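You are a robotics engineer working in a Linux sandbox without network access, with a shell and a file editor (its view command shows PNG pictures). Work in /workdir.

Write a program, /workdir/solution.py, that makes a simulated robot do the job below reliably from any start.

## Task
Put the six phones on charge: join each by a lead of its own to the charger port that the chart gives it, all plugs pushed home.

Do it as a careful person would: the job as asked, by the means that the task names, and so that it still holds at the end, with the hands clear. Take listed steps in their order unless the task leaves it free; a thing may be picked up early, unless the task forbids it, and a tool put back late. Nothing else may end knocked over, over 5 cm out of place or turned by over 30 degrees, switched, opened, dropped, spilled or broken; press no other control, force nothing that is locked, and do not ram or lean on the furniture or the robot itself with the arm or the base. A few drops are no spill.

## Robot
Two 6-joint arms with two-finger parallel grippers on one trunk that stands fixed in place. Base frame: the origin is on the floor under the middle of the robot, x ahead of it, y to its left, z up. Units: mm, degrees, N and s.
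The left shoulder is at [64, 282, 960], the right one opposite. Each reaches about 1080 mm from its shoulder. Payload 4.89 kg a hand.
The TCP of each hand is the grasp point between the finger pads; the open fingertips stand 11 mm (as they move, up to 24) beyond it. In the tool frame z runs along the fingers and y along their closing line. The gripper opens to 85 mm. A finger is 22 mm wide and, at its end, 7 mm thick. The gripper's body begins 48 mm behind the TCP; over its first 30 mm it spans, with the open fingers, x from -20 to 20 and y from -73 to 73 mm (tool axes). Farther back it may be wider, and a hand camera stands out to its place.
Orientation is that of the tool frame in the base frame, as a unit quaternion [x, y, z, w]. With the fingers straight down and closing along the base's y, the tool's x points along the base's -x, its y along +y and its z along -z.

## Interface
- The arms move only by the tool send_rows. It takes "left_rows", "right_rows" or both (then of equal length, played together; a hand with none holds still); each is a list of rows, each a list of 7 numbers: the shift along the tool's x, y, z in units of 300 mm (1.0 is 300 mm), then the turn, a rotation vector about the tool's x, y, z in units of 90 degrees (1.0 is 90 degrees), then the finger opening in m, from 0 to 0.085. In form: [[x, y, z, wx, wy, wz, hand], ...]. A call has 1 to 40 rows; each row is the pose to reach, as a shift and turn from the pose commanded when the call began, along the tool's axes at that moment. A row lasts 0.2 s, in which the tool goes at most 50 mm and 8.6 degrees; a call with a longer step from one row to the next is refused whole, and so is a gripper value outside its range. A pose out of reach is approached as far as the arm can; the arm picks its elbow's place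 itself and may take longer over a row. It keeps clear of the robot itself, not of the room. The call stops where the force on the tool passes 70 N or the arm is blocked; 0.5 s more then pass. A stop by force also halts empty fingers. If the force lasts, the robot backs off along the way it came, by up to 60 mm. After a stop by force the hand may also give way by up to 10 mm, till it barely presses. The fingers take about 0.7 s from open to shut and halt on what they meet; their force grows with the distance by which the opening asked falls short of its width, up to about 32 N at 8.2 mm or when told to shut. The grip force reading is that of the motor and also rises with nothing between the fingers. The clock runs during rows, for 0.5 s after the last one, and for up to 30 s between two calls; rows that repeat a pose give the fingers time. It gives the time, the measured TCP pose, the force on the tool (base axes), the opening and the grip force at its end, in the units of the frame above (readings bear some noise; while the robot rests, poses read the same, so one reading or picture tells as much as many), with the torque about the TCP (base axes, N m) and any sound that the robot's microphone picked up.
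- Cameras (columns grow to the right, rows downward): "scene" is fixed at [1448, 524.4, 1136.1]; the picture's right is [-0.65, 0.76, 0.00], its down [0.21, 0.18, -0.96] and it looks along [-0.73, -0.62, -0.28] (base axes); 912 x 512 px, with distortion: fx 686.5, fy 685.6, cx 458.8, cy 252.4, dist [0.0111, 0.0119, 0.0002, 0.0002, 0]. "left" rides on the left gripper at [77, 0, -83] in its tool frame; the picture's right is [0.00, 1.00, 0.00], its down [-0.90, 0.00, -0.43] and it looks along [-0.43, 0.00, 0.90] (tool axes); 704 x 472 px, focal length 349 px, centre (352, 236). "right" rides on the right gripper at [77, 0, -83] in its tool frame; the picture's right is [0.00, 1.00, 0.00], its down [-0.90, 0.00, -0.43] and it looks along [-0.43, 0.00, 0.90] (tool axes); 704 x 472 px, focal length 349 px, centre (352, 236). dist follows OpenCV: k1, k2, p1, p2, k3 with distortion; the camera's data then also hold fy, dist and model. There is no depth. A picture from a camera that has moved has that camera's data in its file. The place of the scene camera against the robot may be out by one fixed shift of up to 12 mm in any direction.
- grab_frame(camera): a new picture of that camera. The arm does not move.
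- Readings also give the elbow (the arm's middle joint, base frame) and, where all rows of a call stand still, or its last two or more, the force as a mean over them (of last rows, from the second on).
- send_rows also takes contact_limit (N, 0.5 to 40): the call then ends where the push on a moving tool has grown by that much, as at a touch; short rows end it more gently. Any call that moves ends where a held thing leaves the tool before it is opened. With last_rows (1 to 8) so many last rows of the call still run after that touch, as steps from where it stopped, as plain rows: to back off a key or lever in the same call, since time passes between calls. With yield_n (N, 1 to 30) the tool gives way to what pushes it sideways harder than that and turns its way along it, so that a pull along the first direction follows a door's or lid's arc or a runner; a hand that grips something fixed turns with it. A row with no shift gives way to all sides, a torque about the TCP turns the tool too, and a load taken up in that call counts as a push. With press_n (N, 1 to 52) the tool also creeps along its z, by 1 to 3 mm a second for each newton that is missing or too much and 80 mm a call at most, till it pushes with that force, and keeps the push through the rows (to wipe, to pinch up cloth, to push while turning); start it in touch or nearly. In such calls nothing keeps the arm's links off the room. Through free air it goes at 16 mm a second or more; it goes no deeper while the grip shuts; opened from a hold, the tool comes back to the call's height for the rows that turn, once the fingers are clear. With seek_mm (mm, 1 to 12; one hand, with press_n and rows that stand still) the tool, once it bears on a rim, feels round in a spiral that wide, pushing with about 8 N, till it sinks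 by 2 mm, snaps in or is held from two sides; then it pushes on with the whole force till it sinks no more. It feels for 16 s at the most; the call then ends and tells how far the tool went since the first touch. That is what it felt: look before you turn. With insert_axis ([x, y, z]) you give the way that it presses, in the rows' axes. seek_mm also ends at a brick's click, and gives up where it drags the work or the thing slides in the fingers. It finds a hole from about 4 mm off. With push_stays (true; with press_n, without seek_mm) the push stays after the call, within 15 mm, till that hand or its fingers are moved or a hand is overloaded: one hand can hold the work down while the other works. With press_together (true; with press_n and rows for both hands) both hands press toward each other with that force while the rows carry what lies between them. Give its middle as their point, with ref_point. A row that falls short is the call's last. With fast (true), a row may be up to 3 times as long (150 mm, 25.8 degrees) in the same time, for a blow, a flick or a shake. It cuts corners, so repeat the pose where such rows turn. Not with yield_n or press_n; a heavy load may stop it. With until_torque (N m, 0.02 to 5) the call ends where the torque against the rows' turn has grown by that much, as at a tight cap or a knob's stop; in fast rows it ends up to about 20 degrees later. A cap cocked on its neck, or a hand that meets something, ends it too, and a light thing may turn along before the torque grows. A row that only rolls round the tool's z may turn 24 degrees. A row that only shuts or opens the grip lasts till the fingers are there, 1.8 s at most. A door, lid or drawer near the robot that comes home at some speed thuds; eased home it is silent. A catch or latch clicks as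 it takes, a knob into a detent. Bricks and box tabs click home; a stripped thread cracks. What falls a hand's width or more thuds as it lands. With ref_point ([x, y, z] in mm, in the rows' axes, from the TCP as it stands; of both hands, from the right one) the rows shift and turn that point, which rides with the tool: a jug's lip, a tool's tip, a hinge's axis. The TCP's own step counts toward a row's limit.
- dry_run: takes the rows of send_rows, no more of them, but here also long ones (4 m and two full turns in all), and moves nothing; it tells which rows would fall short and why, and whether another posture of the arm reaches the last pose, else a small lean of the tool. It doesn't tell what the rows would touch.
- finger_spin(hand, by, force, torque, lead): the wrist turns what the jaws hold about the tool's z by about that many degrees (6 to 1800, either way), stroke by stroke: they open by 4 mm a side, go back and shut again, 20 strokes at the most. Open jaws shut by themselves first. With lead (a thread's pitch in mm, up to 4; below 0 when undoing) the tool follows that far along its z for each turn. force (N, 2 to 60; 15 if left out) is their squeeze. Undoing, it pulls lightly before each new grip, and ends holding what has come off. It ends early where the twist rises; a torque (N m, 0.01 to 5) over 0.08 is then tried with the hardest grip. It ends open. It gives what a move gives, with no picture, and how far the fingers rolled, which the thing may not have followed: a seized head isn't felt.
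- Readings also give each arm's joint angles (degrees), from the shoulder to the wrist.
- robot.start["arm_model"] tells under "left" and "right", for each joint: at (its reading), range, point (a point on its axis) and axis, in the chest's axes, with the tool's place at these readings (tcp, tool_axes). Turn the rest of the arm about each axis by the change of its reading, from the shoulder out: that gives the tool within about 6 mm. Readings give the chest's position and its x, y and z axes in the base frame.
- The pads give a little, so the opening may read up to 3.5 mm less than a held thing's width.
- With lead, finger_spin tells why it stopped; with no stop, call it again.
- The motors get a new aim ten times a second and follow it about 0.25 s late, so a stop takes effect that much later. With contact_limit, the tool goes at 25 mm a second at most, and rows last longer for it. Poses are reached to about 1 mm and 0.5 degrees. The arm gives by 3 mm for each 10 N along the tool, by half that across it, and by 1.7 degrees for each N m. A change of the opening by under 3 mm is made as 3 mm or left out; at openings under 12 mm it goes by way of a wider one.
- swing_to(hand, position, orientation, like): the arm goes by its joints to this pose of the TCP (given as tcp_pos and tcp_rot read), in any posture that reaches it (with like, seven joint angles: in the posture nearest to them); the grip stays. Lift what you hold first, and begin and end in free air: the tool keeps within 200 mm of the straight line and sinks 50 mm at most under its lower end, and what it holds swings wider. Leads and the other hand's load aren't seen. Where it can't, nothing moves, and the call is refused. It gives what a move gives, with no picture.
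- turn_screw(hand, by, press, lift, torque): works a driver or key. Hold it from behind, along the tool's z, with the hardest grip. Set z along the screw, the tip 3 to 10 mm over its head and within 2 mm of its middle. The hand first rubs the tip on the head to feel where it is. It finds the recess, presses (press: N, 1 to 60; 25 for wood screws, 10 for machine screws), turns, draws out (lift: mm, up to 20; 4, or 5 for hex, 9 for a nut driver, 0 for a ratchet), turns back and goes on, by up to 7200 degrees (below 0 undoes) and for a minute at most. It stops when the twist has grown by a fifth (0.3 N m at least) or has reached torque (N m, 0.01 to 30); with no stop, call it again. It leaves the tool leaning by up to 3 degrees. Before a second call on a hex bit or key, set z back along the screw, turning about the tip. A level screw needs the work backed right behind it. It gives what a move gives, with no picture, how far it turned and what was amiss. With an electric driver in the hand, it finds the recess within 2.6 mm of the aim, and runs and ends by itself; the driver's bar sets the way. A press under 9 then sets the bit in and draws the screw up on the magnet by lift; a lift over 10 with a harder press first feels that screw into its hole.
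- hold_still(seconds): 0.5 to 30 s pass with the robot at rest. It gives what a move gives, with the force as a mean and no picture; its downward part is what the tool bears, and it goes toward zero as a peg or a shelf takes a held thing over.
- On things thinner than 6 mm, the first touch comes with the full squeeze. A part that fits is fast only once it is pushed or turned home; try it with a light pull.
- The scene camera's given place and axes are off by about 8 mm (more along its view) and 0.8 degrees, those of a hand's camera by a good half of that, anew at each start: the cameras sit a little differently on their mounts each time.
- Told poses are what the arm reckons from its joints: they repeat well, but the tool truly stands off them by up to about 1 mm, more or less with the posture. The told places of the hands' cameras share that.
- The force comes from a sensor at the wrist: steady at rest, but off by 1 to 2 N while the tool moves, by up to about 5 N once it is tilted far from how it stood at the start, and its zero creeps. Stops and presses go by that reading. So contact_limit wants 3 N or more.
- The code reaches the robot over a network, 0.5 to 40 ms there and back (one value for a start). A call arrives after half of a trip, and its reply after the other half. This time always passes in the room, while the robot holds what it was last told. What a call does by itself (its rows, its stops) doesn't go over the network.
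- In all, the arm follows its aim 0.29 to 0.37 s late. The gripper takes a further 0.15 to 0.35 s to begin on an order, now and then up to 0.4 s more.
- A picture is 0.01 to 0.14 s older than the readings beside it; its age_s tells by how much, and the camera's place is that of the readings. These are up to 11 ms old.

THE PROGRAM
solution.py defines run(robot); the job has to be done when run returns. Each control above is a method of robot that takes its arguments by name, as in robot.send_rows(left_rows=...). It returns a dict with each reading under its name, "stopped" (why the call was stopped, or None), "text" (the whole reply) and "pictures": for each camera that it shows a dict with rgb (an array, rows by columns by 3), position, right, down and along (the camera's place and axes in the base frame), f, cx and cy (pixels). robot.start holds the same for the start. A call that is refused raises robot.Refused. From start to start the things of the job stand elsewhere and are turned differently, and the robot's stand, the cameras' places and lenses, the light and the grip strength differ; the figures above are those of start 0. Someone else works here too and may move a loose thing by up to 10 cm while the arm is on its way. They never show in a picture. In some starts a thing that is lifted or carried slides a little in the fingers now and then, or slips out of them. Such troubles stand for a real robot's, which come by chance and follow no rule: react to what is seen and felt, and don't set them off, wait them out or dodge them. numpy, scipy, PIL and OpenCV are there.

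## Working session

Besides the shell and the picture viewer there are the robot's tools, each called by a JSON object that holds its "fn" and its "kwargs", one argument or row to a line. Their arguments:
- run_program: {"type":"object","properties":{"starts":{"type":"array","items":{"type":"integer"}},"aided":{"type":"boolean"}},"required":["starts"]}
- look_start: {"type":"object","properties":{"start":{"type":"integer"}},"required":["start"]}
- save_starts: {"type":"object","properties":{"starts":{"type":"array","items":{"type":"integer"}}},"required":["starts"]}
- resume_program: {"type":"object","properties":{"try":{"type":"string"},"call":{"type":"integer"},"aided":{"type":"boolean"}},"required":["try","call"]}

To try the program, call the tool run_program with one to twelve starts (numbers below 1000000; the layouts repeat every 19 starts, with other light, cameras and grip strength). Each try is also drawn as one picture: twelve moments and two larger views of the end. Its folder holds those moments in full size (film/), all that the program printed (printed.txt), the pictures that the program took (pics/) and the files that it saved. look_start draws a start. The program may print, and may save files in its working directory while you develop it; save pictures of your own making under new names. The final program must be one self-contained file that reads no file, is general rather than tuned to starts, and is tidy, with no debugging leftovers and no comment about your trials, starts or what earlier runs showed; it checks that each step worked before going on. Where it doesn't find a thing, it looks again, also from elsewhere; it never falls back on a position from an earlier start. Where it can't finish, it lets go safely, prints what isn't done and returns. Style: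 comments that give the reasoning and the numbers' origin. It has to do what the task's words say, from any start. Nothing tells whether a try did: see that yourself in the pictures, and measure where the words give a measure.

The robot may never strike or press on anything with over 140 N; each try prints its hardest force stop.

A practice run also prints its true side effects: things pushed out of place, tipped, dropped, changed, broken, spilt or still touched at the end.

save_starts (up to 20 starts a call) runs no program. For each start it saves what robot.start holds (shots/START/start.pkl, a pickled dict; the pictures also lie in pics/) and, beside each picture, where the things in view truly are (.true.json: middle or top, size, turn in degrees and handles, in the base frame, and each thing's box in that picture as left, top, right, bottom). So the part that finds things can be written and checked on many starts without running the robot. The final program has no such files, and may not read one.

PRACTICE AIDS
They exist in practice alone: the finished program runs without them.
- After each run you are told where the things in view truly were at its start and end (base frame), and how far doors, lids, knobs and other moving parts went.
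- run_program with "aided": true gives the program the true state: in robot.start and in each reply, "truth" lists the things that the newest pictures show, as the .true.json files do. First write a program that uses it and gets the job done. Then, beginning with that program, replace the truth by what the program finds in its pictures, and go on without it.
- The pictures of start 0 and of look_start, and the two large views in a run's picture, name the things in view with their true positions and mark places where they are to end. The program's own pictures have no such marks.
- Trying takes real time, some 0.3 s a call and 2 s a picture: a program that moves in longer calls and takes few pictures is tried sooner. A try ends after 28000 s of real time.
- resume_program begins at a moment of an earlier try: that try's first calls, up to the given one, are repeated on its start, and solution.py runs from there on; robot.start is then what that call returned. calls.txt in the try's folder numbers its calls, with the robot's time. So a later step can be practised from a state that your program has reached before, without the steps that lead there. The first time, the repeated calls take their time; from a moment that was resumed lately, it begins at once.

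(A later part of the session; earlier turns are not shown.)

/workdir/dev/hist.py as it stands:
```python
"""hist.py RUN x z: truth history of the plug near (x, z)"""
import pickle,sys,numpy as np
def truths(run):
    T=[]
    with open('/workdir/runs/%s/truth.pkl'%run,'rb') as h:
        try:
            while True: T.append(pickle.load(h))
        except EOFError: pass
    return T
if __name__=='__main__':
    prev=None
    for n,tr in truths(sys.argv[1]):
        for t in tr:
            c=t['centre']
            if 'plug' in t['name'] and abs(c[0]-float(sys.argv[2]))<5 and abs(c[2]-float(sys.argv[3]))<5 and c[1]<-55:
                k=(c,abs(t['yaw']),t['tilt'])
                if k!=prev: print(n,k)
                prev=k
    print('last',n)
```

{"fn": "run_program", "kwargs": {
  "starts": [3012,3013,3014,3015,3016,3017,3018,3019,3020,3021,3022,3023]
}}

```text
start 3012: the program ran to its end; ended at 861 s after 460 calls; force stops 0; side effects: none; picture: runs/047_start3012/film.png
truly, at the start (base frame, mm): white charging lead middle [993.0, 88.0, 742.0]; wide white plug middle [1015.0, -23.0, 744.0], turned -178.0 degrees; small white plug middle [977.0, -24.0, 743.0], turned -178.0 degrees; black charging lead middle [880.0, 69.0, 742.0]; wide black plug middle [927.0, -34.0, 744.0], turned -165.0 degrees; small black plug middle [890.0, -43.0, 743.0], turned -165.0 degrees; white charging lead middle [818.0, 110.0, 742.0]; wide white plug middle [845.0, 0.0, 744.0], turned -176.0 degrees; small white plug middle [807.0, -2.0, 743.0], turned -176.0 degrees; black charging lead middle [741.0, 76.0, 743.0]; wide black plug middle [775.0, -32.0, 744.0], turned -172.0 degrees; small black plug middle [737.0, -36.0, 743.0], turned -174.0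 degrees; white charging lead middle [701.0, 139.0, 742.0]; wide white plug middle [706.0, 30.0, 744.0], turned 170.0 degrees; small white plug middle [673.0, 27.0, 743.0], turned 172.0 degrees; black charging lead middle [596.0, 26.0, 742.0]
truly, at the end (base frame, mm): white charging lead middle [876.0, -3.0, 770.0]; wide white plug middle [915.0, -71.0, 766.0], turned 180.0 degrees; small white plug middle [912.0, -118.0, 809.0], turned 179.0 degrees; black charging lead middle [897.0, -25.0, 778.0]; wide black plug middle [819.0, -71.0, 766.0], turned 180.0 degrees; small black plug middle [991.0, -118.0, 809.0], turned 180.0 degrees; white charging lead middle [799.0, -6.0, 764.0]; wide white plug middle [867.0, -70.0, 766.0], turned 180.0 degrees; small white plug middle [757.0, -118.0, 809.0], turned 179.0 degrees; black charging lead middle [781.0, 0.0, 769.0]; wide black plug middle [771.0, -71.0, 766.0], turned 180.0 degrees; small black plug middle [833.0, -118.0, 809.0], turned -180.0 degrees; white charging lead middle [691.0, -1.0, 769.0]; wide white plug middle [675.0, -71.0, 766.0], turned 180.0 degrees; small white plug middle [677.0, -118.0, 809.0], turned -180.0 degrees; black charging lead middle [643.0, 6.0, 769.0]
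All six phones are on charge.

start 3013: the program ran to its end; ended at 963 s after 473 calls; force stops 0; side effects: none; picture: runs/047_start3013/film.png
truly, at the start (base frame, mm): white charging lead middle [1010.0, 108.0, 742.0]; wide white plug middle [1016.0, -5.0, 744.0], turned 173.0 degrees; small white plug middle [978.0, 0.0, 743.0], turned 173.0 degrees; black charging lead middle [893.0, 110.0, 743.0]; wide black plug middle [937.0, 5.0, 744.0], turned -167.0 degrees; small black plug middle [900.0, -2.0, 744.0], turned -168.0 degrees; white charging lead middle [865.0, 72.0, 743.0]; wide white plug middle [848.0, -40.0, 744.0], turned 164.0 degrees; small white plug middle [812.0, -27.0, 743.0], turned 163.0 degrees; black charging lead middle [728.0, 114.0, 743.0]; wide black plug middle [768.0, 6.0, 744.0], turned -169.0 degrees; small black plug middle [729.0, 4.0, 743.0], turned -168.0 degrees; white charging lead middle [680.0, 99.0, 743.0]; wide white plug middle [697.0, -12.0, 744.0], turned 179.0 degrees; small white plug middle [658.0, -12.0, 743.0], turned 178.0 degrees; black charging lead middle [581.0, 72.0, 742.0]
truly, at the end (base frame, mm): white charging lead middle [897.0, -1.0, 764.0]; wide white plug middle [915.0, -70.0, 766.0], turned 180.0 degrees; small white plug middle [911.0, -118.0, 809.0], turned 180.0 degrees; black charging lead middle [899.0, -22.0, 771.0]; wide black plug middle [819.0, -71.0, 766.0], turned 180.0 degrees; small black plug middle [990.0, -118.0, 809.0], turned -180.0 degrees; white charging lead middle [800.0, -4.0, 764.0]; wide white plug middle [867.0, -69.0, 766.0], turned -179.0 degrees; small white plug middle [757.0, -118.0, 809.0], turned 179.0 degrees; black charging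 lead middle [760.0, -15.0, 767.0]; wide black plug middle [771.0, -71.0, 766.0], turned 180.0 degrees; small black plug middle [834.0, -118.0, 809.0], turned -180.0 degrees; white charging lead middle [660.0, 0.0, 764.0]; wide white plug middle [675.0, -71.0, 766.0], turned 180.0 degrees; small white plug middle [677.0, -118.0, 809.0], turned 180.0 degrees; black charging lead middle [642.0, 6.0, 768.0]
All six phones are on charge.

start 3014: the program ran to its end; ended at 757 s after 385 calls; force stops 0; side effects: none; picture: runs/047_start3014/film.png
truly, at the start (base frame, mm): white charging lead middle [937.0, 119.0, 742.0]; wide white plug middle [1008.0, 32.0, 744.0], turned -150.0 degrees; small white plug middle [975.0, 13.0, 743.0], turned -150.0 degrees; black charging lead middle [870.0, 96.0, 742.0]; wide black plug middle [924.0, -3.0, 744.0], turned -155.0 degrees; small black plug middle [890.0, -15.0, 743.0], turned -165.0 degrees; white charging lead middle [796.0, 128.0, 742.0]; wide white plug middle [830.0, 21.0, 744.0], turned -171.0 degrees; small white plug middle [793.0, 16.0, 743.0], turned -177.0 degrees; black charging lead middle [749.0, 69.0, 742.0]; wide black plug middle [776.0, -40.0, 744.0], turned -176.0 degrees; small black plug middle [738.0, -43.0, 743.0], turned -176.0 degrees; white charging lead middle [650.0, 104.0, 742.0]; wide white plug middle [702.0, 4.0, 744.0], turned -162.0 degrees; small white plug middle [665.0, -7.0, 743.0], turned -162.0 degrees; black charging lead middle [593.0, 100.0, 742.0]
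truly, at the end (base frame, mm): white charging lead middle [877.0, -2.0, 768.0]; wide white plug middle [915.0, -71.0, 766.0], turned 180.0 degrees; small white plug middle [912.0, -118.0, 809.0], turned 180.0 degrees; black charging lead middle [897.0, -25.0, 778.0]; wide black plug middle [819.0, -71.0, 766.0], turned 180.0 degrees; small black plug middle [990.0, -118.0, 809.0], turned -180.0 degrees; white charging lead middle [802.0, -6.0, 764.0]; wide white plug middle [867.0, -70.0, 766.0], turned 180.0 degrees; small white plug middle [757.0, -118.0, 809.0], turned 179.0 degrees; black charging lead middle [834.0, -3.0, 768.0]; wide black plug middle [771.0, -71.0, 766.0], turned -180.0 degrees; small black plug middle [834.0, -118.0, 809.0], turned 180.0 degrees; white charging lead middle [646.0, -2.0, 766.0]; wide white plug middle [675.0, -71.0, 766.0], turned 180.0 degrees; small white plug middle [678.0, -118.0, 809.0], turned 180.0 degrees; black charging lead middle [637.0, 5.0, 768.0]
All six phones are on charge.

start 3015: the program ran to its end; ended at 850 s after 439 calls; force stops 0; side effects: none; picture: runs/047_start3015/film.png
truly, at the start (base frame, mm): white charging lead middle [1015.0, 48.0, 742.0]; wide white plug middle [1012.0, -65.0, 744.0], turned 168.0 degrees; small white plug middle [974.0, -57.0, 743.0], turned 168.0 degrees; black charging lead middle [881.0, 133.0, 742.0]; wide black plug middle [876.0, 21.0, 744.0], turned 168.0 degrees; small black plug middle [839.0, 29.0, 743.0], turned 168.0 degrees; white charging lead middle [853.0, 77.0, 743.0]; wide white plug middle [851.0, -36.0, 744.0], turned 169.0 degrees; small white plug middle [814.0, -29.0, 743.0], turned 169.0 degrees; black charging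 lead middle [772.0, 75.0, 742.0]; wide black plug middle [780.0, -37.0, 744.0], turned 174.0 degrees; small black plug middle [742.0, -33.0, 743.0], turned 174.0 degrees; white charging lead middle [667.0, 84.0, 742.0]; wide white plug middle [704.0, -12.0, 744.0], turned -149.0 degrees; small white plug middle [672.0, -31.0, 743.0], turned -149.0 degrees; black charging lead middle [629.0, 159.0, 742.0]
truly, at the end (base frame, mm): white charging lead middle [875.0, -9.0, 761.0]; wide white plug middle [915.0, -70.0, 766.0], turned 180.0 degrees; small white plug middle [912.0, -118.0, 809.0], turned 180.0 degrees; black charging lead middle [918.0, -17.0, 770.0]; wide black plug middle [819.0, -70.0, 766.0], turned 180.0 degrees; small black plug middle [989.0, -118.0, 809.0], turned -180.0 degrees; white charging lead middle [804.0, -12.0, 760.0]; wide white plug middle [867.0, -71.0, 766.0], turned -180.0 degrees; small white plug middle [757.0, -118.0, 809.0], turned 179.0 degrees; black charging lead middle [821.0, -6.0, 773.0]; wide black plug middle [771.0, -71.0, 766.0], turned -180.0 degrees; small black plug middle [833.0, -118.0, 809.0], turned -180.0 degrees; white charging lead middle [633.0, -13.0, 784.0]; wide white plug middle [675.0, -71.0, 766.0], turned 180.0 degrees; small white plug middle [678.0, -118.0, 809.0], turned 180.0 degrees; black charging lead middle [640.0, 5.0, 765.0]
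All six phones are on charge.

start 3016: the program ran to its end; ended at 683 s after 342 calls; force stops 0; side effects: none; picture: runs/047_start3016/film.png
truly, at the start (base frame, mm): white charging lead middle [1015.0, 115.0, 742.0]; wide white plug middle [1009.0, 2.0, 744.0], turned 167.0 degrees; small white plug middle [972.0, 11.0, 743.0], turned 167.0 degrees; black charging lead middle [898.0, 105.0, 742.0]; wide black plug middle [922.0, -5.0, 744.0], turned -178.0 degrees; small black plug middle [884.0, -7.0, 743.0], turned -178.0 degrees; white charging lead middle [824.0, 78.0, 742.0]; wide white plug middle [844.0, -34.0, 744.0], turned -180.0 degrees; small white plug middle [806.0, -33.0, 743.0], turned -180.0 degrees; black charging lead middle [743.0, 68.0, 742.0]; wide black plug middle [770.0, -42.0, 744.0], turned -176.0 degrees; small black plug middle [732.0, -44.0, 743.0], turned -176.0 degrees; white charging lead middle [665.0, 78.0, 742.0]; wide white plug middle [691.0, -32.0, 744.0], turned -176.0 degrees; small white plug middle [653.0, -34.0, 743.0], turned -176.0 degrees; black charging lead middle [583.0, 126.0, 742.0]
truly, at the end (base frame, mm): white charging lead middle [881.0, -1.0, 765.0]; wide white plug middle [915.0, -71.0, 766.0], turned 180.0 degrees; small white plug middle [912.0, -118.0, 809.0], turned 180.0 degrees; black charging lead middle [899.0, -25.0, 775.0]; wide black plug middle [819.0, -71.0, 766.0], turned 180.0 degrees; small black plug middle [989.0, -118.0, 809.0], turned -180.0 degrees; white charging lead middle [794.0, -10.0, 766.0]; wide white plug middle [867.0, -71.0, 766.0], turned -180.0 degrees; small white plug middle [757.0, -118.0, 809.0], turned 179.0 degrees; black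 charging lead middle [823.0, 6.0, 780.0]; wide black plug middle [771.0, -71.0, 766.0], turned -180.0 degrees; small black plug middle [833.0, -118.0, 809.0], turned -180.0 degrees; white charging lead middle [622.0, -19.0, 770.0]; wide white plug middle [675.0, -71.0, 766.0], turned -180.0 degrees; small white plug middle [678.0, -118.0, 809.0], turned -180.0 degrees; black charging lead middle [639.0, 4.0, 765.0]
All six phones are on charge.

start 3017: the program ran to its end; ended at 921 s after 462 calls; force stops 0; side effects: none; picture: runs/047_start3017/film.png
truly, at the start (base frame, mm): white charging lead middle [964.0, 153.0, 742.0]; wide white plug middle [1011.0, 50.0, 744.0], turned -166.0 degrees; small white plug middle [974.0, 41.0, 743.0], turned -166.0 degrees; black charging lead middle [856.0, 134.0, 743.0]; wide black plug middle [908.0, 33.0, 744.0], turned -163.0 degrees; small black plug middle [872.0, 23.0, 743.0], turned -166.0 degrees; white charging lead middle [853.0, 73.0, 744.0]; wide white plug middle [874.0, -37.0, 744.0], turned 177.0 degrees; small white plug middle [836.0, -34.0, 743.0], turned 177.0 degrees; black charging lead middle [805.0, 103.0, 743.0]; wide black plug middle [792.0, -9.0, 744.0], turned 164.0 degrees; small black plug middle [755.0, 1.0, 743.0], turned 164.0 degrees; white charging lead middle [668.0, 97.0, 742.0]; wide white plug middle [696.0, -12.0, 744.0], turned -175.0 degrees; small white plug middle [659.0, -15.0, 743.0], turned -175.0 degrees; black charging lead middle [605.0, 66.0, 742.0]
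truly, at the end (base frame, mm): white charging lead middle [897.0, 0.0, 761.0]; wide white plug middle [915.0, -70.0, 766.0], turned 179.0 degrees; small white plug middle [912.0, -118.0, 809.0], turned 180.0 degrees; black charging lead middle [897.0, -24.0, 768.0]; wide black plug middle [819.0, -71.0, 766.0], turned 180.0 degrees; small black plug middle [990.0, -118.0, 809.0], turned -180.0 degrees; white charging lead middle [806.0, -6.0, 762.0]; wide white plug middle [867.0, -70.0, 766.0], turned -180.0 degrees; small white plug middle [755.0, -118.0, 809.0], turned 180.0 degrees; black charging lead middle [819.0, -39.0, 776.0]; wide black plug middle [771.0, -71.0, 766.0], turned 0.0 degrees; small black plug middle [833.0, -118.0, 809.0], turned 0.0 degrees; white charging lead middle [647.0, 1.0, 772.0]; wide white plug middle [675.0, -71.0, 766.0], turned 180.0 degrees; small white plug middle [678.0, -118.0, 809.0], turned 180.0 degrees; black charging lead middle [637.0, 5.0, 768.0]
All six phones are on charge.

start 3018: the program ran to its end; ended at 672 s after 342 calls; force stops 0; side effects: none; picture: runs/047_start3018/film.png
truly, at the start (base frame, mm): white charging lead middle [992.0, 88.0, 742.0]; wide white plug middle [1018.0, -21.0, 744.0], turned -176.0 degrees; small white plug middle [981.0, -24.0, 743.0], turned -176.0 degrees; black charging lead middle [938.0, 75.0, 742.0]; wide black plug middle [947.0, -37.0, 744.0], turned 175.0 degrees; small black plug middle [909.0, -34.0, 743.0], turned 175.0 degrees; white charging lead middle [846.0, 119.0, 742.0]; wide white plug middle [869.0, 9.0, 744.0], turned -178.0 degrees; small white plug middle [831.0, 8.0, 743.0], turned -178.0 degrees; black charging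 lead middle [784.0, 136.0, 742.0]; wide black plug middle [794.0, 22.0, 744.0], turned -179.0 degrees; small black plug middle [757.0, 29.0, 743.0], turned 172.0 degrees; white charging lead middle [717.0, 104.0, 742.0]; wide white plug middle [714.0, -9.0, 744.0], turned 168.0 degrees; small white plug middle [677.0, -2.0, 743.0], turned 168.0 degrees; black charging lead middle [551.0, 79.0, 740.0]
truly, at the end (base frame, mm): white charging lead middle [914.0, 6.0, 767.0]; wide white plug middle [915.0, -71.0, 766.0], turned 180.0 degrees; small white plug middle [912.0, -118.0, 809.0], turned 179.0 degrees; black charging lead middle [909.0, -19.0, 773.0]; wide black plug middle [819.0, -71.0, 766.0], turned 180.0 degrees; small black plug middle [989.0, -118.0, 809.0], turned -180.0 degrees; white charging lead middle [803.0, -5.0, 765.0]; wide white plug middle [867.0, -71.0, 766.0], turned 180.0 degrees; small white plug middle [757.0, -118.0, 809.0], turned 179.0 degrees; black charging lead middle [836.0, -5.0, 769.0]; wide black plug middle [771.0, -71.0, 766.0], turned 180.0 degrees; small black plug middle [833.0, -118.0, 809.0], turned -180.0 degrees; white charging lead middle [646.0, -2.0, 766.0]; wide white plug middle [675.0, -71.0, 766.0], turned 180.0 degrees; small white plug middle [678.0, -118.0, 809.0], turned 180.0 degrees; black charging lead middle [637.0, 5.0, 768.0]
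All six phones are on charge.

start 3019: the program ran to its end; ended at 737 s after 380 calls; force stops 0; side effects: none; picture: runs/047_start3019/film.png
truly, at the start (base frame, mm): white charging lead middle [1032.0, 120.0, 742.0]; wide white plug middle [996.0, 13.0, 744.0], turned 152.0 degrees; small white plug middle [963.0, 31.0, 743.0], turned 152.0 degrees; black charging lead middle [857.0, 129.0, 742.0]; wide black plug middle [874.0, 17.0, 744.0], turned 179.0 degrees; small black plug middle [836.0, 18.0, 743.0], turned 179.0 degrees; white charging lead middle [926.0, 70.0, 742.0]; wide white plug middle [926.0, -42.0, 744.0], turned 170.0 degrees; small white plug middle [888.0, -36.0, 743.0], turned 170.0 degrees; black charging lead middle [736.0, 107.0, 742.0]; wide black plug middle [776.0, 1.0, 744.0], turned -169.0 degrees; small black plug middle [739.0, -6.0, 743.0], turned -169.0 degrees; white charging lead middle [680.0, 101.0, 742.0]; wide white plug middle [696.0, -10.0, 744.0], turned 178.0 degrees; small white plug middle [658.0, -9.0, 743.0], turned 178.0 degrees; black charging lead middle [571.0, 24.0, 742.0]
truly, at the end (base frame, mm): white charging lead middle [966.0, -38.0, 760.0]; wide white plug middle [915.0, -71.0, 766.0], turned 180.0 degrees; small white plug middle [912.0, -118.0, 809.0], turned -180.0 degrees; black charging lead middle [801.0, -5.0, 765.0]; wide black plug middle [867.0, -70.0, 766.0], turned 180.0 degrees; small black plug middle [757.0, -118.0, 809.0], turned 179.0 degrees; white charging lead middle [918.0, -16.0, 769.0]; wide white plug middle [819.0, -71.0, 766.0], turned 180.0 degrees; small white plug middle [990.0, -118.0, 809.0], turned -180.0 degrees; black charging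 lead middle [836.0, -5.0, 768.0]; wide black plug middle [771.0, -71.0, 766.0], turned -180.0 degrees; small black plug middle [834.0, -118.0, 809.0], turned 180.0 degrees; white charging lead middle [632.0, -7.0, 771.0]; wide white plug middle [675.0, -71.0, 766.0], turned 180.0 degrees; small white plug middle [678.0, -118.0, 809.0], turned 180.0 degrees; black charging lead middle [639.0, 4.0, 764.0]
All six phones are on charge.

start 3020: the program ran to its end; ended at 952 s after 489 calls; force stops 0; side effects: none; picture: runs/047_start3020/film.png
truly, at the start (base frame, mm): white charging lead middle [1017.0, 58.0, 742.0]; wide white plug middle [1036.0, -53.0, 744.0], turned 180.0 degrees; small white plug middle [997.0, -53.0, 743.0], turned 180.0 degrees; black charging lead middle [848.0, 143.0, 744.0]; wide black plug middle [911.0, 51.0, 744.0], turned -163.0 degrees; small black plug middle [878.0, 34.0, 743.0], turned -160.0 degrees; white charging lead middle [821.0, 131.0, 743.0]; wide white plug middle [832.0, 19.0, 744.0], turned 176.0 degrees; small white plug middle [794.0, 21.0, 743.0], turned 176.0 degrees; black charging lead middle [741.0, 81.0, 742.0]; wide black plug middle [768.0, -28.0, 744.0], turned -175.0 degrees; small black plug middle [731.0, -31.0, 743.0], turned -175.0 degrees; white charging lead middle [687.0, 98.0, 743.0]; wide white plug middle [696.0, -16.0, 744.0], turned 175.0 degrees; small white plug middle [658.0, -10.0, 743.0], turned 173.0 degrees; black charging lead middle [653.0, 163.0, 742.0]
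truly, at the end (base frame, mm): white charging lead middle [871.0, -5.0, 766.0]; wide white plug middle [915.0, -70.0, 766.0], turned 180.0 degrees; small white plug middle [911.0, -118.0, 809.0], turned -179.0 degrees; black charging lead middle [894.0, -37.0, 812.0]; wide black plug middle [819.0, -71.0, 766.0], turned 180.0 degrees; small black plug middle [990.0, -118.0, 809.0], turned -180.0 degrees; white charging lead middle [843.0, -35.0, 813.0]; wide white plug middle [867.0, -70.0, 766.0], turned 180.0 degrees; small white plug middle [756.0, -118.0, 809.0], turned 179.0 degrees; black charging lead middle [827.0, 4.0, 797.0]; wide black plug middle [771.0, -71.0, 766.0], turned 180.0 degrees; small black plug middle [834.0, -118.0, 809.0], turned 180.0 degrees; white charging lead middle [695.0, -13.0, 781.0]; wide white plug middle [675.0, -71.0, 766.0], turned 180.0 degrees; small white plug middle [677.0, -118.0, 809.0], turned 180.0 degrees; black charging lead middle [644.0, -13.0, 767.0]
All six phones are on charge.

start 3021: the program ran to its end; ended at 1248 s after 631 calls; force stops 0; side effects: none; picture: runs/047_start3021/film.png
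truly, at the start (base frame, mm): white charging lead middle [959.0, 71.0, 743.0]; wide white plug middle [1016.0, -26.0, 744.0], turned -160.0 degrees; small white plug middle [985.0, -38.0, 743.0], turned -156.0 degrees; black charging lead middle [918.0, 75.0, 743.0]; wide black plug middle [933.0, -40.0, 744.0], turned -174.0 degrees; small black plug middle [888.0, -30.0, 743.0], turned 176.0 degrees; white charging lead middle [819.0, 74.0, 743.0]; wide white plug middle [851.0, -33.0, 744.0], turned -174.0 degrees; small white plug middle [817.0, -38.0, 743.0], turned -178.0 degrees; black charging lead middle [786.0, 133.0, 743.0]; wide black plug middle [790.0, 19.0, 745.0], turned 170.0 degrees; small black plug middle [754.0, 27.0, 743.0], turned 171.0 degrees; white charging lead middle [724.0, 67.0, 742.0]; wide white plug middle [737.0, -45.0, 744.0], turned 177.0 degrees; small white plug middle [699.0, -43.0, 743.0], turned 177.0 degrees; black charging lead middle [669.0, 177.0, 741.0]
truly, at the end (base frame, mm): white charging lead middle [924.0, -1.0, 766.0]; wide white plug middle [915.0, -71.0, 766.0], turned 180.0 degrees; small white plug middle [913.0, -118.0, 809.0], turned 179.0 degrees; black charging lead middle [915.0, -18.0, 771.0]; wide black plug middle [819.0, -70.0, 766.0], turned 180.0 degrees; small black plug middle [990.0, -118.0, 809.0], turned 180.0 degrees; white charging lead middle [799.0, -4.0, 760.0]; wide white plug middle [867.0, -70.0, 766.0], turned 180.0 degrees; small white plug middle [757.0, -118.0, 809.0], turned 179.0 degrees; black charging lead middle [837.0, -5.0, 767.0]; wide black plug middle [771.0, -71.0, 766.0], turned -180.0 degrees; small black plug middle [833.0, -118.0, 809.0], turned -180.0 degrees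; white charging lead middle [624.0, -19.0, 764.0]; wide white plug middle [675.0, -71.0, 766.0], turned -180.0 degrees; small white plug middle [678.0, -118.0, 809.0], turned 180.0 degrees; black charging lead middle [647.0, -11.0, 768.0]
All six phones are on charge.

start 3022: the program ran to its end; ended at 852 s after 465 calls; force stops 1, the hardest at 70 N; side effects: none; picture: runs/047_start3022/film.png
truly, at the start (base frame, mm): white charging lead middle [968.0, 90.0, 743.0]; wide white plug middle [1025.0, -8.0, 744.0], turned -162.0 degrees; small white plug middle [982.0, -22.0, 743.0], turned -164.0 degrees; black charging lead middle [977.0, 25.0, 743.0]; wide black plug middle [981.0, -89.0, 744.0], turned 170.0 degrees; small black plug middle [944.0, -81.0, 743.0], turned 179.0 degrees; white charging lead middle [866.0, 73.0, 743.0]; wide white plug middle [854.0, -34.0, 744.0], turned 161.0 degrees; small white plug middle [809.0, -30.0, 743.0], turned 152.0 degrees; black charging lead middle [838.0, 22.0, 742.0]; wide black plug middle [798.0, -77.0, 744.0], turned 147.0 degrees; small black plug middle [761.0, -66.0, 743.0], turned 151.0 degrees; white charging lead middle [689.0, 49.0, 742.0]; wide white plug middle [719.0, -60.0, 744.0], turned -174.0 degrees; small white plug middle [681.0, -63.0, 743.0], turned -174.0 degrees; black charging lead middle [613.0, 19.0, 742.0]
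truly, at the end (base frame, mm): white charging lead middle [905.0, -44.0, 774.0]; wide white plug middle [915.0, -121.0, 766.0], turned 180.0 degrees; small white plug middle [912.0, -168.0, 809.0], turned 180.0 degrees; black charging lead middle [905.0, -66.0, 779.0]; wide black plug middle [819.0, -120.0, 766.0], turned 180.0 degrees; small black plug middle [989.0, -168.0, 809.0], turned -180.0 degrees; white charging lead middle [803.0, -55.0, 764.0]; wide white plug middle [867.0, -120.0, 766.0], turned -180.0 degrees; small white plug middle [755.0, -168.0, 809.0], turned -180.0 degrees; black charging lead middle [800.0, -54.0, 768.0]; wide black plug middle [771.0, -121.0, 766.0], turned -180.0 degrees; small black plug middle [833.0, -168.0, 809.0], turned -180.0 degrees; white charging lead middle [645.0, -52.0, 767.0]; wide white plug middle [675.0, -121.0, 766.0], turned 180.0 degrees; small white plug middle [678.0, -168.0, 809.0], turned 180.0 degrees; black charging lead middle [637.0, -45.0, 767.0]
All six phones are on charge.

start 3023: the program ran to its end; ended at 645 s after 331 calls; force stops 0; side effects: none; picture: runs/047_start3023/film.png
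truly, at the start (base frame, mm): white charging lead middle [1011.0, 48.0, 742.0]; wide white plug middle [1017.0, -64.0, 744.0], turned 173.0 degrees; small white plug middle [980.0, -60.0, 743.0], turned 173.0 degrees; black charging lead middle [830.0, 67.0, 742.0]; wide black plug middle [912.0, -10.0, 744.0], turned -143.0 degrees; small black plug middle [882.0, -33.0, 743.0], turned -143.0 degrees; white charging lead middle [857.0, 26.0, 745.0]; wide white plug middle [862.0, -85.0, 744.0], turned 173.0 degrees; small white plug middle [824.0, -80.0, 743.0], turned 173.0 degrees; black charging lead middle [778.0, 78.0, 743.0]; wide black plug middle [772.0, -35.0, 744.0], turned 168.0 degrees; small black plug middle [735.0, -27.0, 743.0], turned 168.0 degrees; white charging lead middle [681.0, 23.0, 742.0]; wide white plug middle [706.0, -87.0, 744.0], turned -177.0 degrees; small white plug middle [668.0, -89.0, 743.0], turned -177.0 degrees; black charging lead middle [592.0, 49.0, 742.0]
truly, at the end (base frame, mm): white charging lead middle [879.0, -49.0, 775.0]; wide white plug middle [915.0, -121.0, 766.0], turned 180.0 degrees; small white plug middle [912.0, -168.0, 809.0], turned 180.0 degrees; black charging lead middle [895.0, -74.0, 783.0]; wide black plug middle [819.0, -121.0, 766.0], turned 180.0 degrees; small black plug middle [990.0, -168.0, 809.0], turned -180.0 degrees; white charging lead middle [814.0, -51.0, 766.0]; wide white plug middle [867.0, -120.0, 766.0], turned 180.0 degrees; small white plug middle [757.0, -168.0, 809.0], turned 179.0 degrees; black charging lead middle [832.0, -50.0, 774.0]; wide black plug middle [771.0, -121.0, 766.0], turned 180.0 degrees; small black plug middle [833.0, -168.0, 809.0], turned 180.0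 degrees; white charging lead middle [645.0, -52.0, 766.0]; wide white plug middle [675.0, -120.0, 766.0], turned 180.0 degrees; small white plug middle [678.0, -168.0, 809.0], turned 180.0 degrees; black charging lead middle [637.0, -45.0, 767.0]
All six phones are on charge.
```

```bash
cd /workdir; ls runs/047_start3013; cat runs/047_start3013/printed.txt; tail -60 runs/047_start3013/calls.txt | cut -c1-200; cat tmp/t18.py; cat tmp/t25.py
```

```text
calls.txt
film
film.png
pics
printed.txt
solution.py
All six phones are on charge.
414 862.7 s send_rows
415 865.2 s send_rows
416 868.7 s send_rows
417 870.4 s send_rows
418 873.7 s send_rows
419 876.4 s send_rows
420 877.9 s send_rows
421 879.6 s send_rows
422 881.1 s send_rows
423 883.5 s send_rows
424 883.5 s grab_frame
425 888.7 s send_rows
426 888.7 s grab_frame
427 890.3 s send_rows
428 890.3 s grab_frame
429 892.6 s send_rows
430 895.5 s send_rows
431 896.8 s send_rows
432 898.5 s send_rows
433 899.8 s send_rows
434 904.3 s send_rows
435 906.5 s send_rows
436 908.6 s send_rows
437 911.4 s send_rows
438 912.9 s send_rows
439 914.2 s send_rows
440 915.7 s send_rows
441 918.0 s send_rows
442 918.0 s grab_frame
443 923.2 s send_rows
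444 923.2 s grab_frame
445 924.9 s send_rows
446 924.9 s grab_frame
447 927.1 s send_rows
448 929.8 s send_rows
449 931.3 s send_rows
450 933.0 s send_rows
451 934.5 s send_rows
452 938.9 s send_rows
453 940.4 s send_rows
454 942.5 s send_rows
455 945.2 s send_rows
456 946.7 s send_rows
457 948.0 s send_rows
458 949.4 s send_rows
459 951.0 s send_rows
460 951.1 s grab_frame
461 952.4 s send_rows
462 952.4 s grab_frame
463 953.7 s send_rows
464 953.7 s grab_frame
465 955.0 s send_rows
466 955.0 s grab_frame
467 956.3 s send_rows
468 956.3 s grab_frame
469 957.6 s send_rows
470 957.6 s grab_frame
471 959.0 s send_rows
472 959.0 s grab_frame
473 962.9 s send_rows
"""collect inspection pictures -> tmp/insp.pkl"""
exec(open('/workdir/tmp/t6.py').read().split("if __name__")[0])
from hist import truths as all_truths
from multiprocessing import Pool
LOG[0]=open('/dev/null','w')
def one(run):
    out=[]
    files=sorted(glob.glob('/workdir/runs/%s/pics/*_right.png'%run),key=lambda f:int(f.split('/')[-1].split('_')[0]))
    if os.path.exists('/workdir/runs/%s/log.txt'%run):
        L=open('/workdir/runs/%s/log.txt'%run).read().splitlines(); pics=[]; T=all_truths(run)
        states=[int(l.split()[2]) for l in L if l.startswith('-- state')]
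        if not states: return []
        j=job_at(run,states[-1])
        for i,l in enumerate(L):
            if l.startswith('  picture'): pics.append(int(l.split()[1]))
            if l.startswith('inspect') and not L[i-1].startswith('inspect'):
                tr=[t for n,ts in T if n in pics[-7:] for t in ts if 'plug' in t['name']]
                out.append(dict(run=run,files=[pic(run,c) for c in pics[-7:]],mount=j.mount.copy(),station=(j.station.origin,j.station.heading),holes=[(h.kind.name,h.place) for h in j.holes],truth=tr))
    else:
        files=[f for f in files if not f.endswith('000_right.png')]
        r=R(); r.start=start; r.Refused=ValueError; j=Job(r); j.feel_height=lambda:None
        vs=[load(f,j.mount) for f in files[:8]]; j.place_station(vs[0]); j.look_around=lambda s:[vs[2]]
        j.measure(vs[0],vs[1:])
        out.append(dict(run=run,files=files[-7:],mount=j.mount.copy(),station=(j.station.origin,j.station.heading),holes=[(h.kind.name,h.place) for h in j.holes],truth=[]))
    return out
import os
runs=sorted(os.path.basename(d) for d in glob.glob('/workdir/runs/0[34]*') if os.path.basename(d)[:3] in sys.argv[1:])
cv2.setNumThreads(1)
with Pool(4) as p: D=sum(p.map(one,runs),[])
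pickle.dump(D,open('/workdir/tmp/insp.pkl','wb')); print(len(D),[d['run'] for d in D])
exec(open('/workdir/tmp/t19.py').read().split("if __name__=='__main__':\n    rows")[0])
res=pickle.load(open('/workdir/tmp/edges.pkl','rb'))
B=np.array([x['bright'] for x in res]).reshape(-1,6); W=(B>(B.max(1,keepdims=True)+B.min(1,keepdims=True))/2.3).reshape(-1,12)
from multiprocessing import Pool
cv2.setNumThreads(1)
def one(i): return [stands_out(Plug(kind,place,st.heading,W[i,k],1.0),vs[:3],st) for k,(st,kind,place,vs,t) in enumerate(items(D[i]))]
for SPAN in eval(sys.argv[1]):
    with Pool(4) as p: A0=np.array(p.map(one,range(len(D))))
    A=A0-np.repeat(np.median(A0.reshape(-1,6),1),6).reshape(-1,12)
    for kind,sl in (('small',np.s_[:,:6]),('wide',np.s_[:,6:])):
        for w in (0,1):
            a=A[sl][W[sl]==w]; print(SPAN,kind,'bw'[w],'rel',np.sort(a)[[0,3,13,66,-13,-6,-5,-4,-3,-2,-1]]*10,'abs',np.percentile(A0[sl][W[sl]==w],[3,50,97])*10)
if len(sys.argv)>2:
  for i in range(len(A)): print(res[12*i]['run'][4:].ljust(10),' '.join('%4.1f%s%s'%(A[i,k],'bw'[int(W[i,k])],'*' if A[i,k]>.65 else ' ' if not res[12*i+k]['t'] else '_.:!#'[int(res[12*i+k]['t'][0])]) for k in range(12)))
```

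View /workdir/runs/047_start3013/film.png

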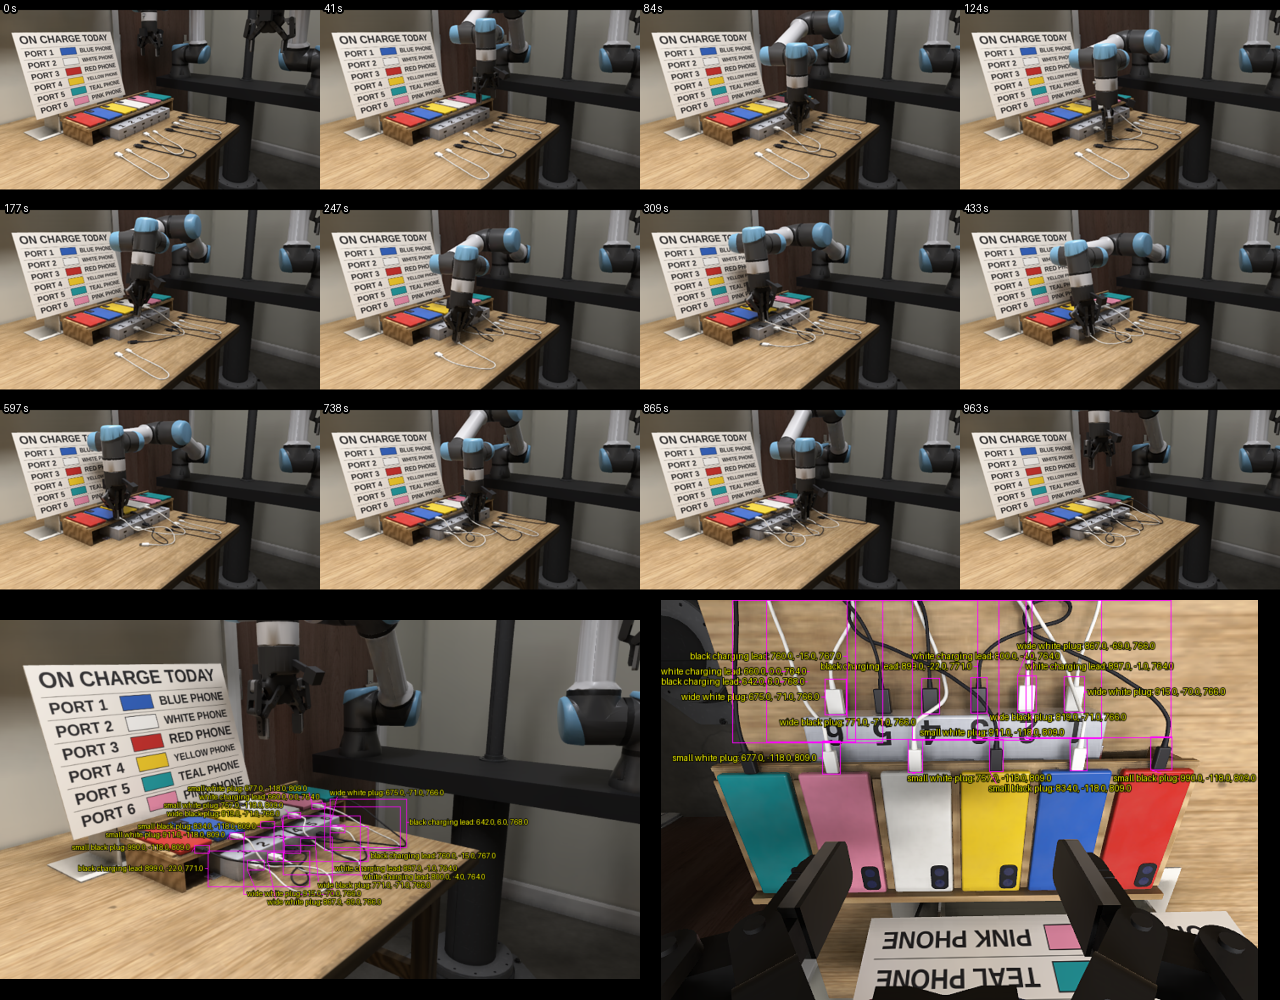

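```bash
cd /workdir && cp tmp/insp.pkl tmp/insp_old.pkl; cp tmp/edges.pkl tmp/edges_old.pkl; cat tmp/t19.py; ls tmp/t2*.py; grep -n "def stands_out" -A48 src/40_plugs.py
```

```text
"""rectified crops of seated plugs"""
exec(open('/workdir/tmp/t6.py').read().split("if __name__")[0])
D=pickle.load(open('/workdir/tmp/insp.pkl','rb'))
def items(d):
    st=Station(*d['station']); views=[load(f,d['mount']) for f in d['files']]
    for name,place in sorted(d['holes'],key=lambda h:(h[0],h[1][0])):
        kind=WIDE if name=='wide' else SMALL
        vs=sorted(views,key=lambda v:abs(st.local(v.pos)[0]-st.local(place)[0]))
        tr=[t for t in d['truth'] if np.linalg.norm(np.array(t['centre'])-place-7*st.ahead)<7]
        out=tr and ((tr[-1]['centre'][1]+25)%50-25+(21 if kind is WIDE else 18))
        yield st,kind,place,vs,(out,tr[-1]['yaw'],tr[-1]['tilt']) if tr else None
if __name__=='__main__':
    rows=[]
    for i in map(int,sys.argv[1:]):
        row=[]
        for st,kind,place,vs,t in items(D[i]):
            g=grid(place+kind.height/2*UP,st.across,st.ahead,np.arange(-14,14,.25),np.arange(40,-20,-.25))
            im=np.ascontiguousarray(vs[0].sample(g).clip(0,255).astype(np.uint8))
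            for b in (0,kind.length): cv2.line(im,(0,int((40-b)*4)),(12,int((40-b)*4)),(255,0,0),1)
            row.append(im)
        rows.append(np.hstack(row)); print(D[i]['run'])
    save('m.png',np.vstack(rows))
tmp/t2.py
tmp/t20.py
tmp/t21.py
tmp/t22.py
tmp/t23.py
tmp/t24.py
tmp/t25.py
370:def stands_out(plug, views, station):
371-    """How far a plug in a hole stands out, give or take a constant for its kind.
372-
373-    The camera's place is only good to 1 mm, so the ends of the body are measured against an edge
374-    right beside it: the top one of the charger's face, or the lower one of the phone's end.
375-    """
376-    kind, shifts = plug.kind, np.arange(-4, 6, 0.1)
377-    flank, foot = kind.width / 2, (1 - kind.height / 2) * UP
378-    columns = np.arange(-22, 22.1, 0.5)
379-    edge = station.table + (CHARGER_TOP - 0.5 if kind is WIDE else PHONE_BOTTOM)
380-    edge = np.append(plug.front[:2], edge)
381-
382-    def steps(view, image, origin, inner, outer):
383-        """By how much the image changes over 1 mm, in most of the columns between these two
384-        distances from the axis, so that a cable across them does not count."""
385-        chosen = columns[(abs(columns) >= inner) & (abs(columns) <= outer)]
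386-        behind, before = (
387-            view.sample(grid(origin, station.across, station.ahead, chosen, shifts + side), image)
388-            for side in (-0.5, 0.5))
389-        return np.median(before - behind, 1)
390-
391-    def peak(strength):
392-        near = abs(shifts - shifts[strength.argmax()]) < 1.5
393-        return np.average(shifts, weights=near * (strength - 0.8 * strength.max()).clip(1e-9))
394-
395-    body = beside = 0
396-    for view in views:
397-        rgb = view.rgb.astype(np.float32)
398-        # White is brighter than its background in every colour, and black is darker.
399-        own = np.log(rgb.min(2) + 10) if plug.white else -np.log(rgb.max(2) + 10)
400-        body += (steps(view, own, plug.front + kind.height / 2 * UP, 0, flank - 2)
401-                 - steps(view, own, plug.at(kind.length) + foot, 3.5, flank - 2))
402-        # Colour counts for more than brightness, so that the edges of shadows do not mislead.
403-        hues = np.sqrt(rgb) - 0.7 * np.sqrt(rgb).mean(2, keepdims=True)
404-        beside += np.linalg.norm(steps(view, hues, edge, flank + 4, 22), axis=1)
405-    return peak(body) - peak(beside)
```

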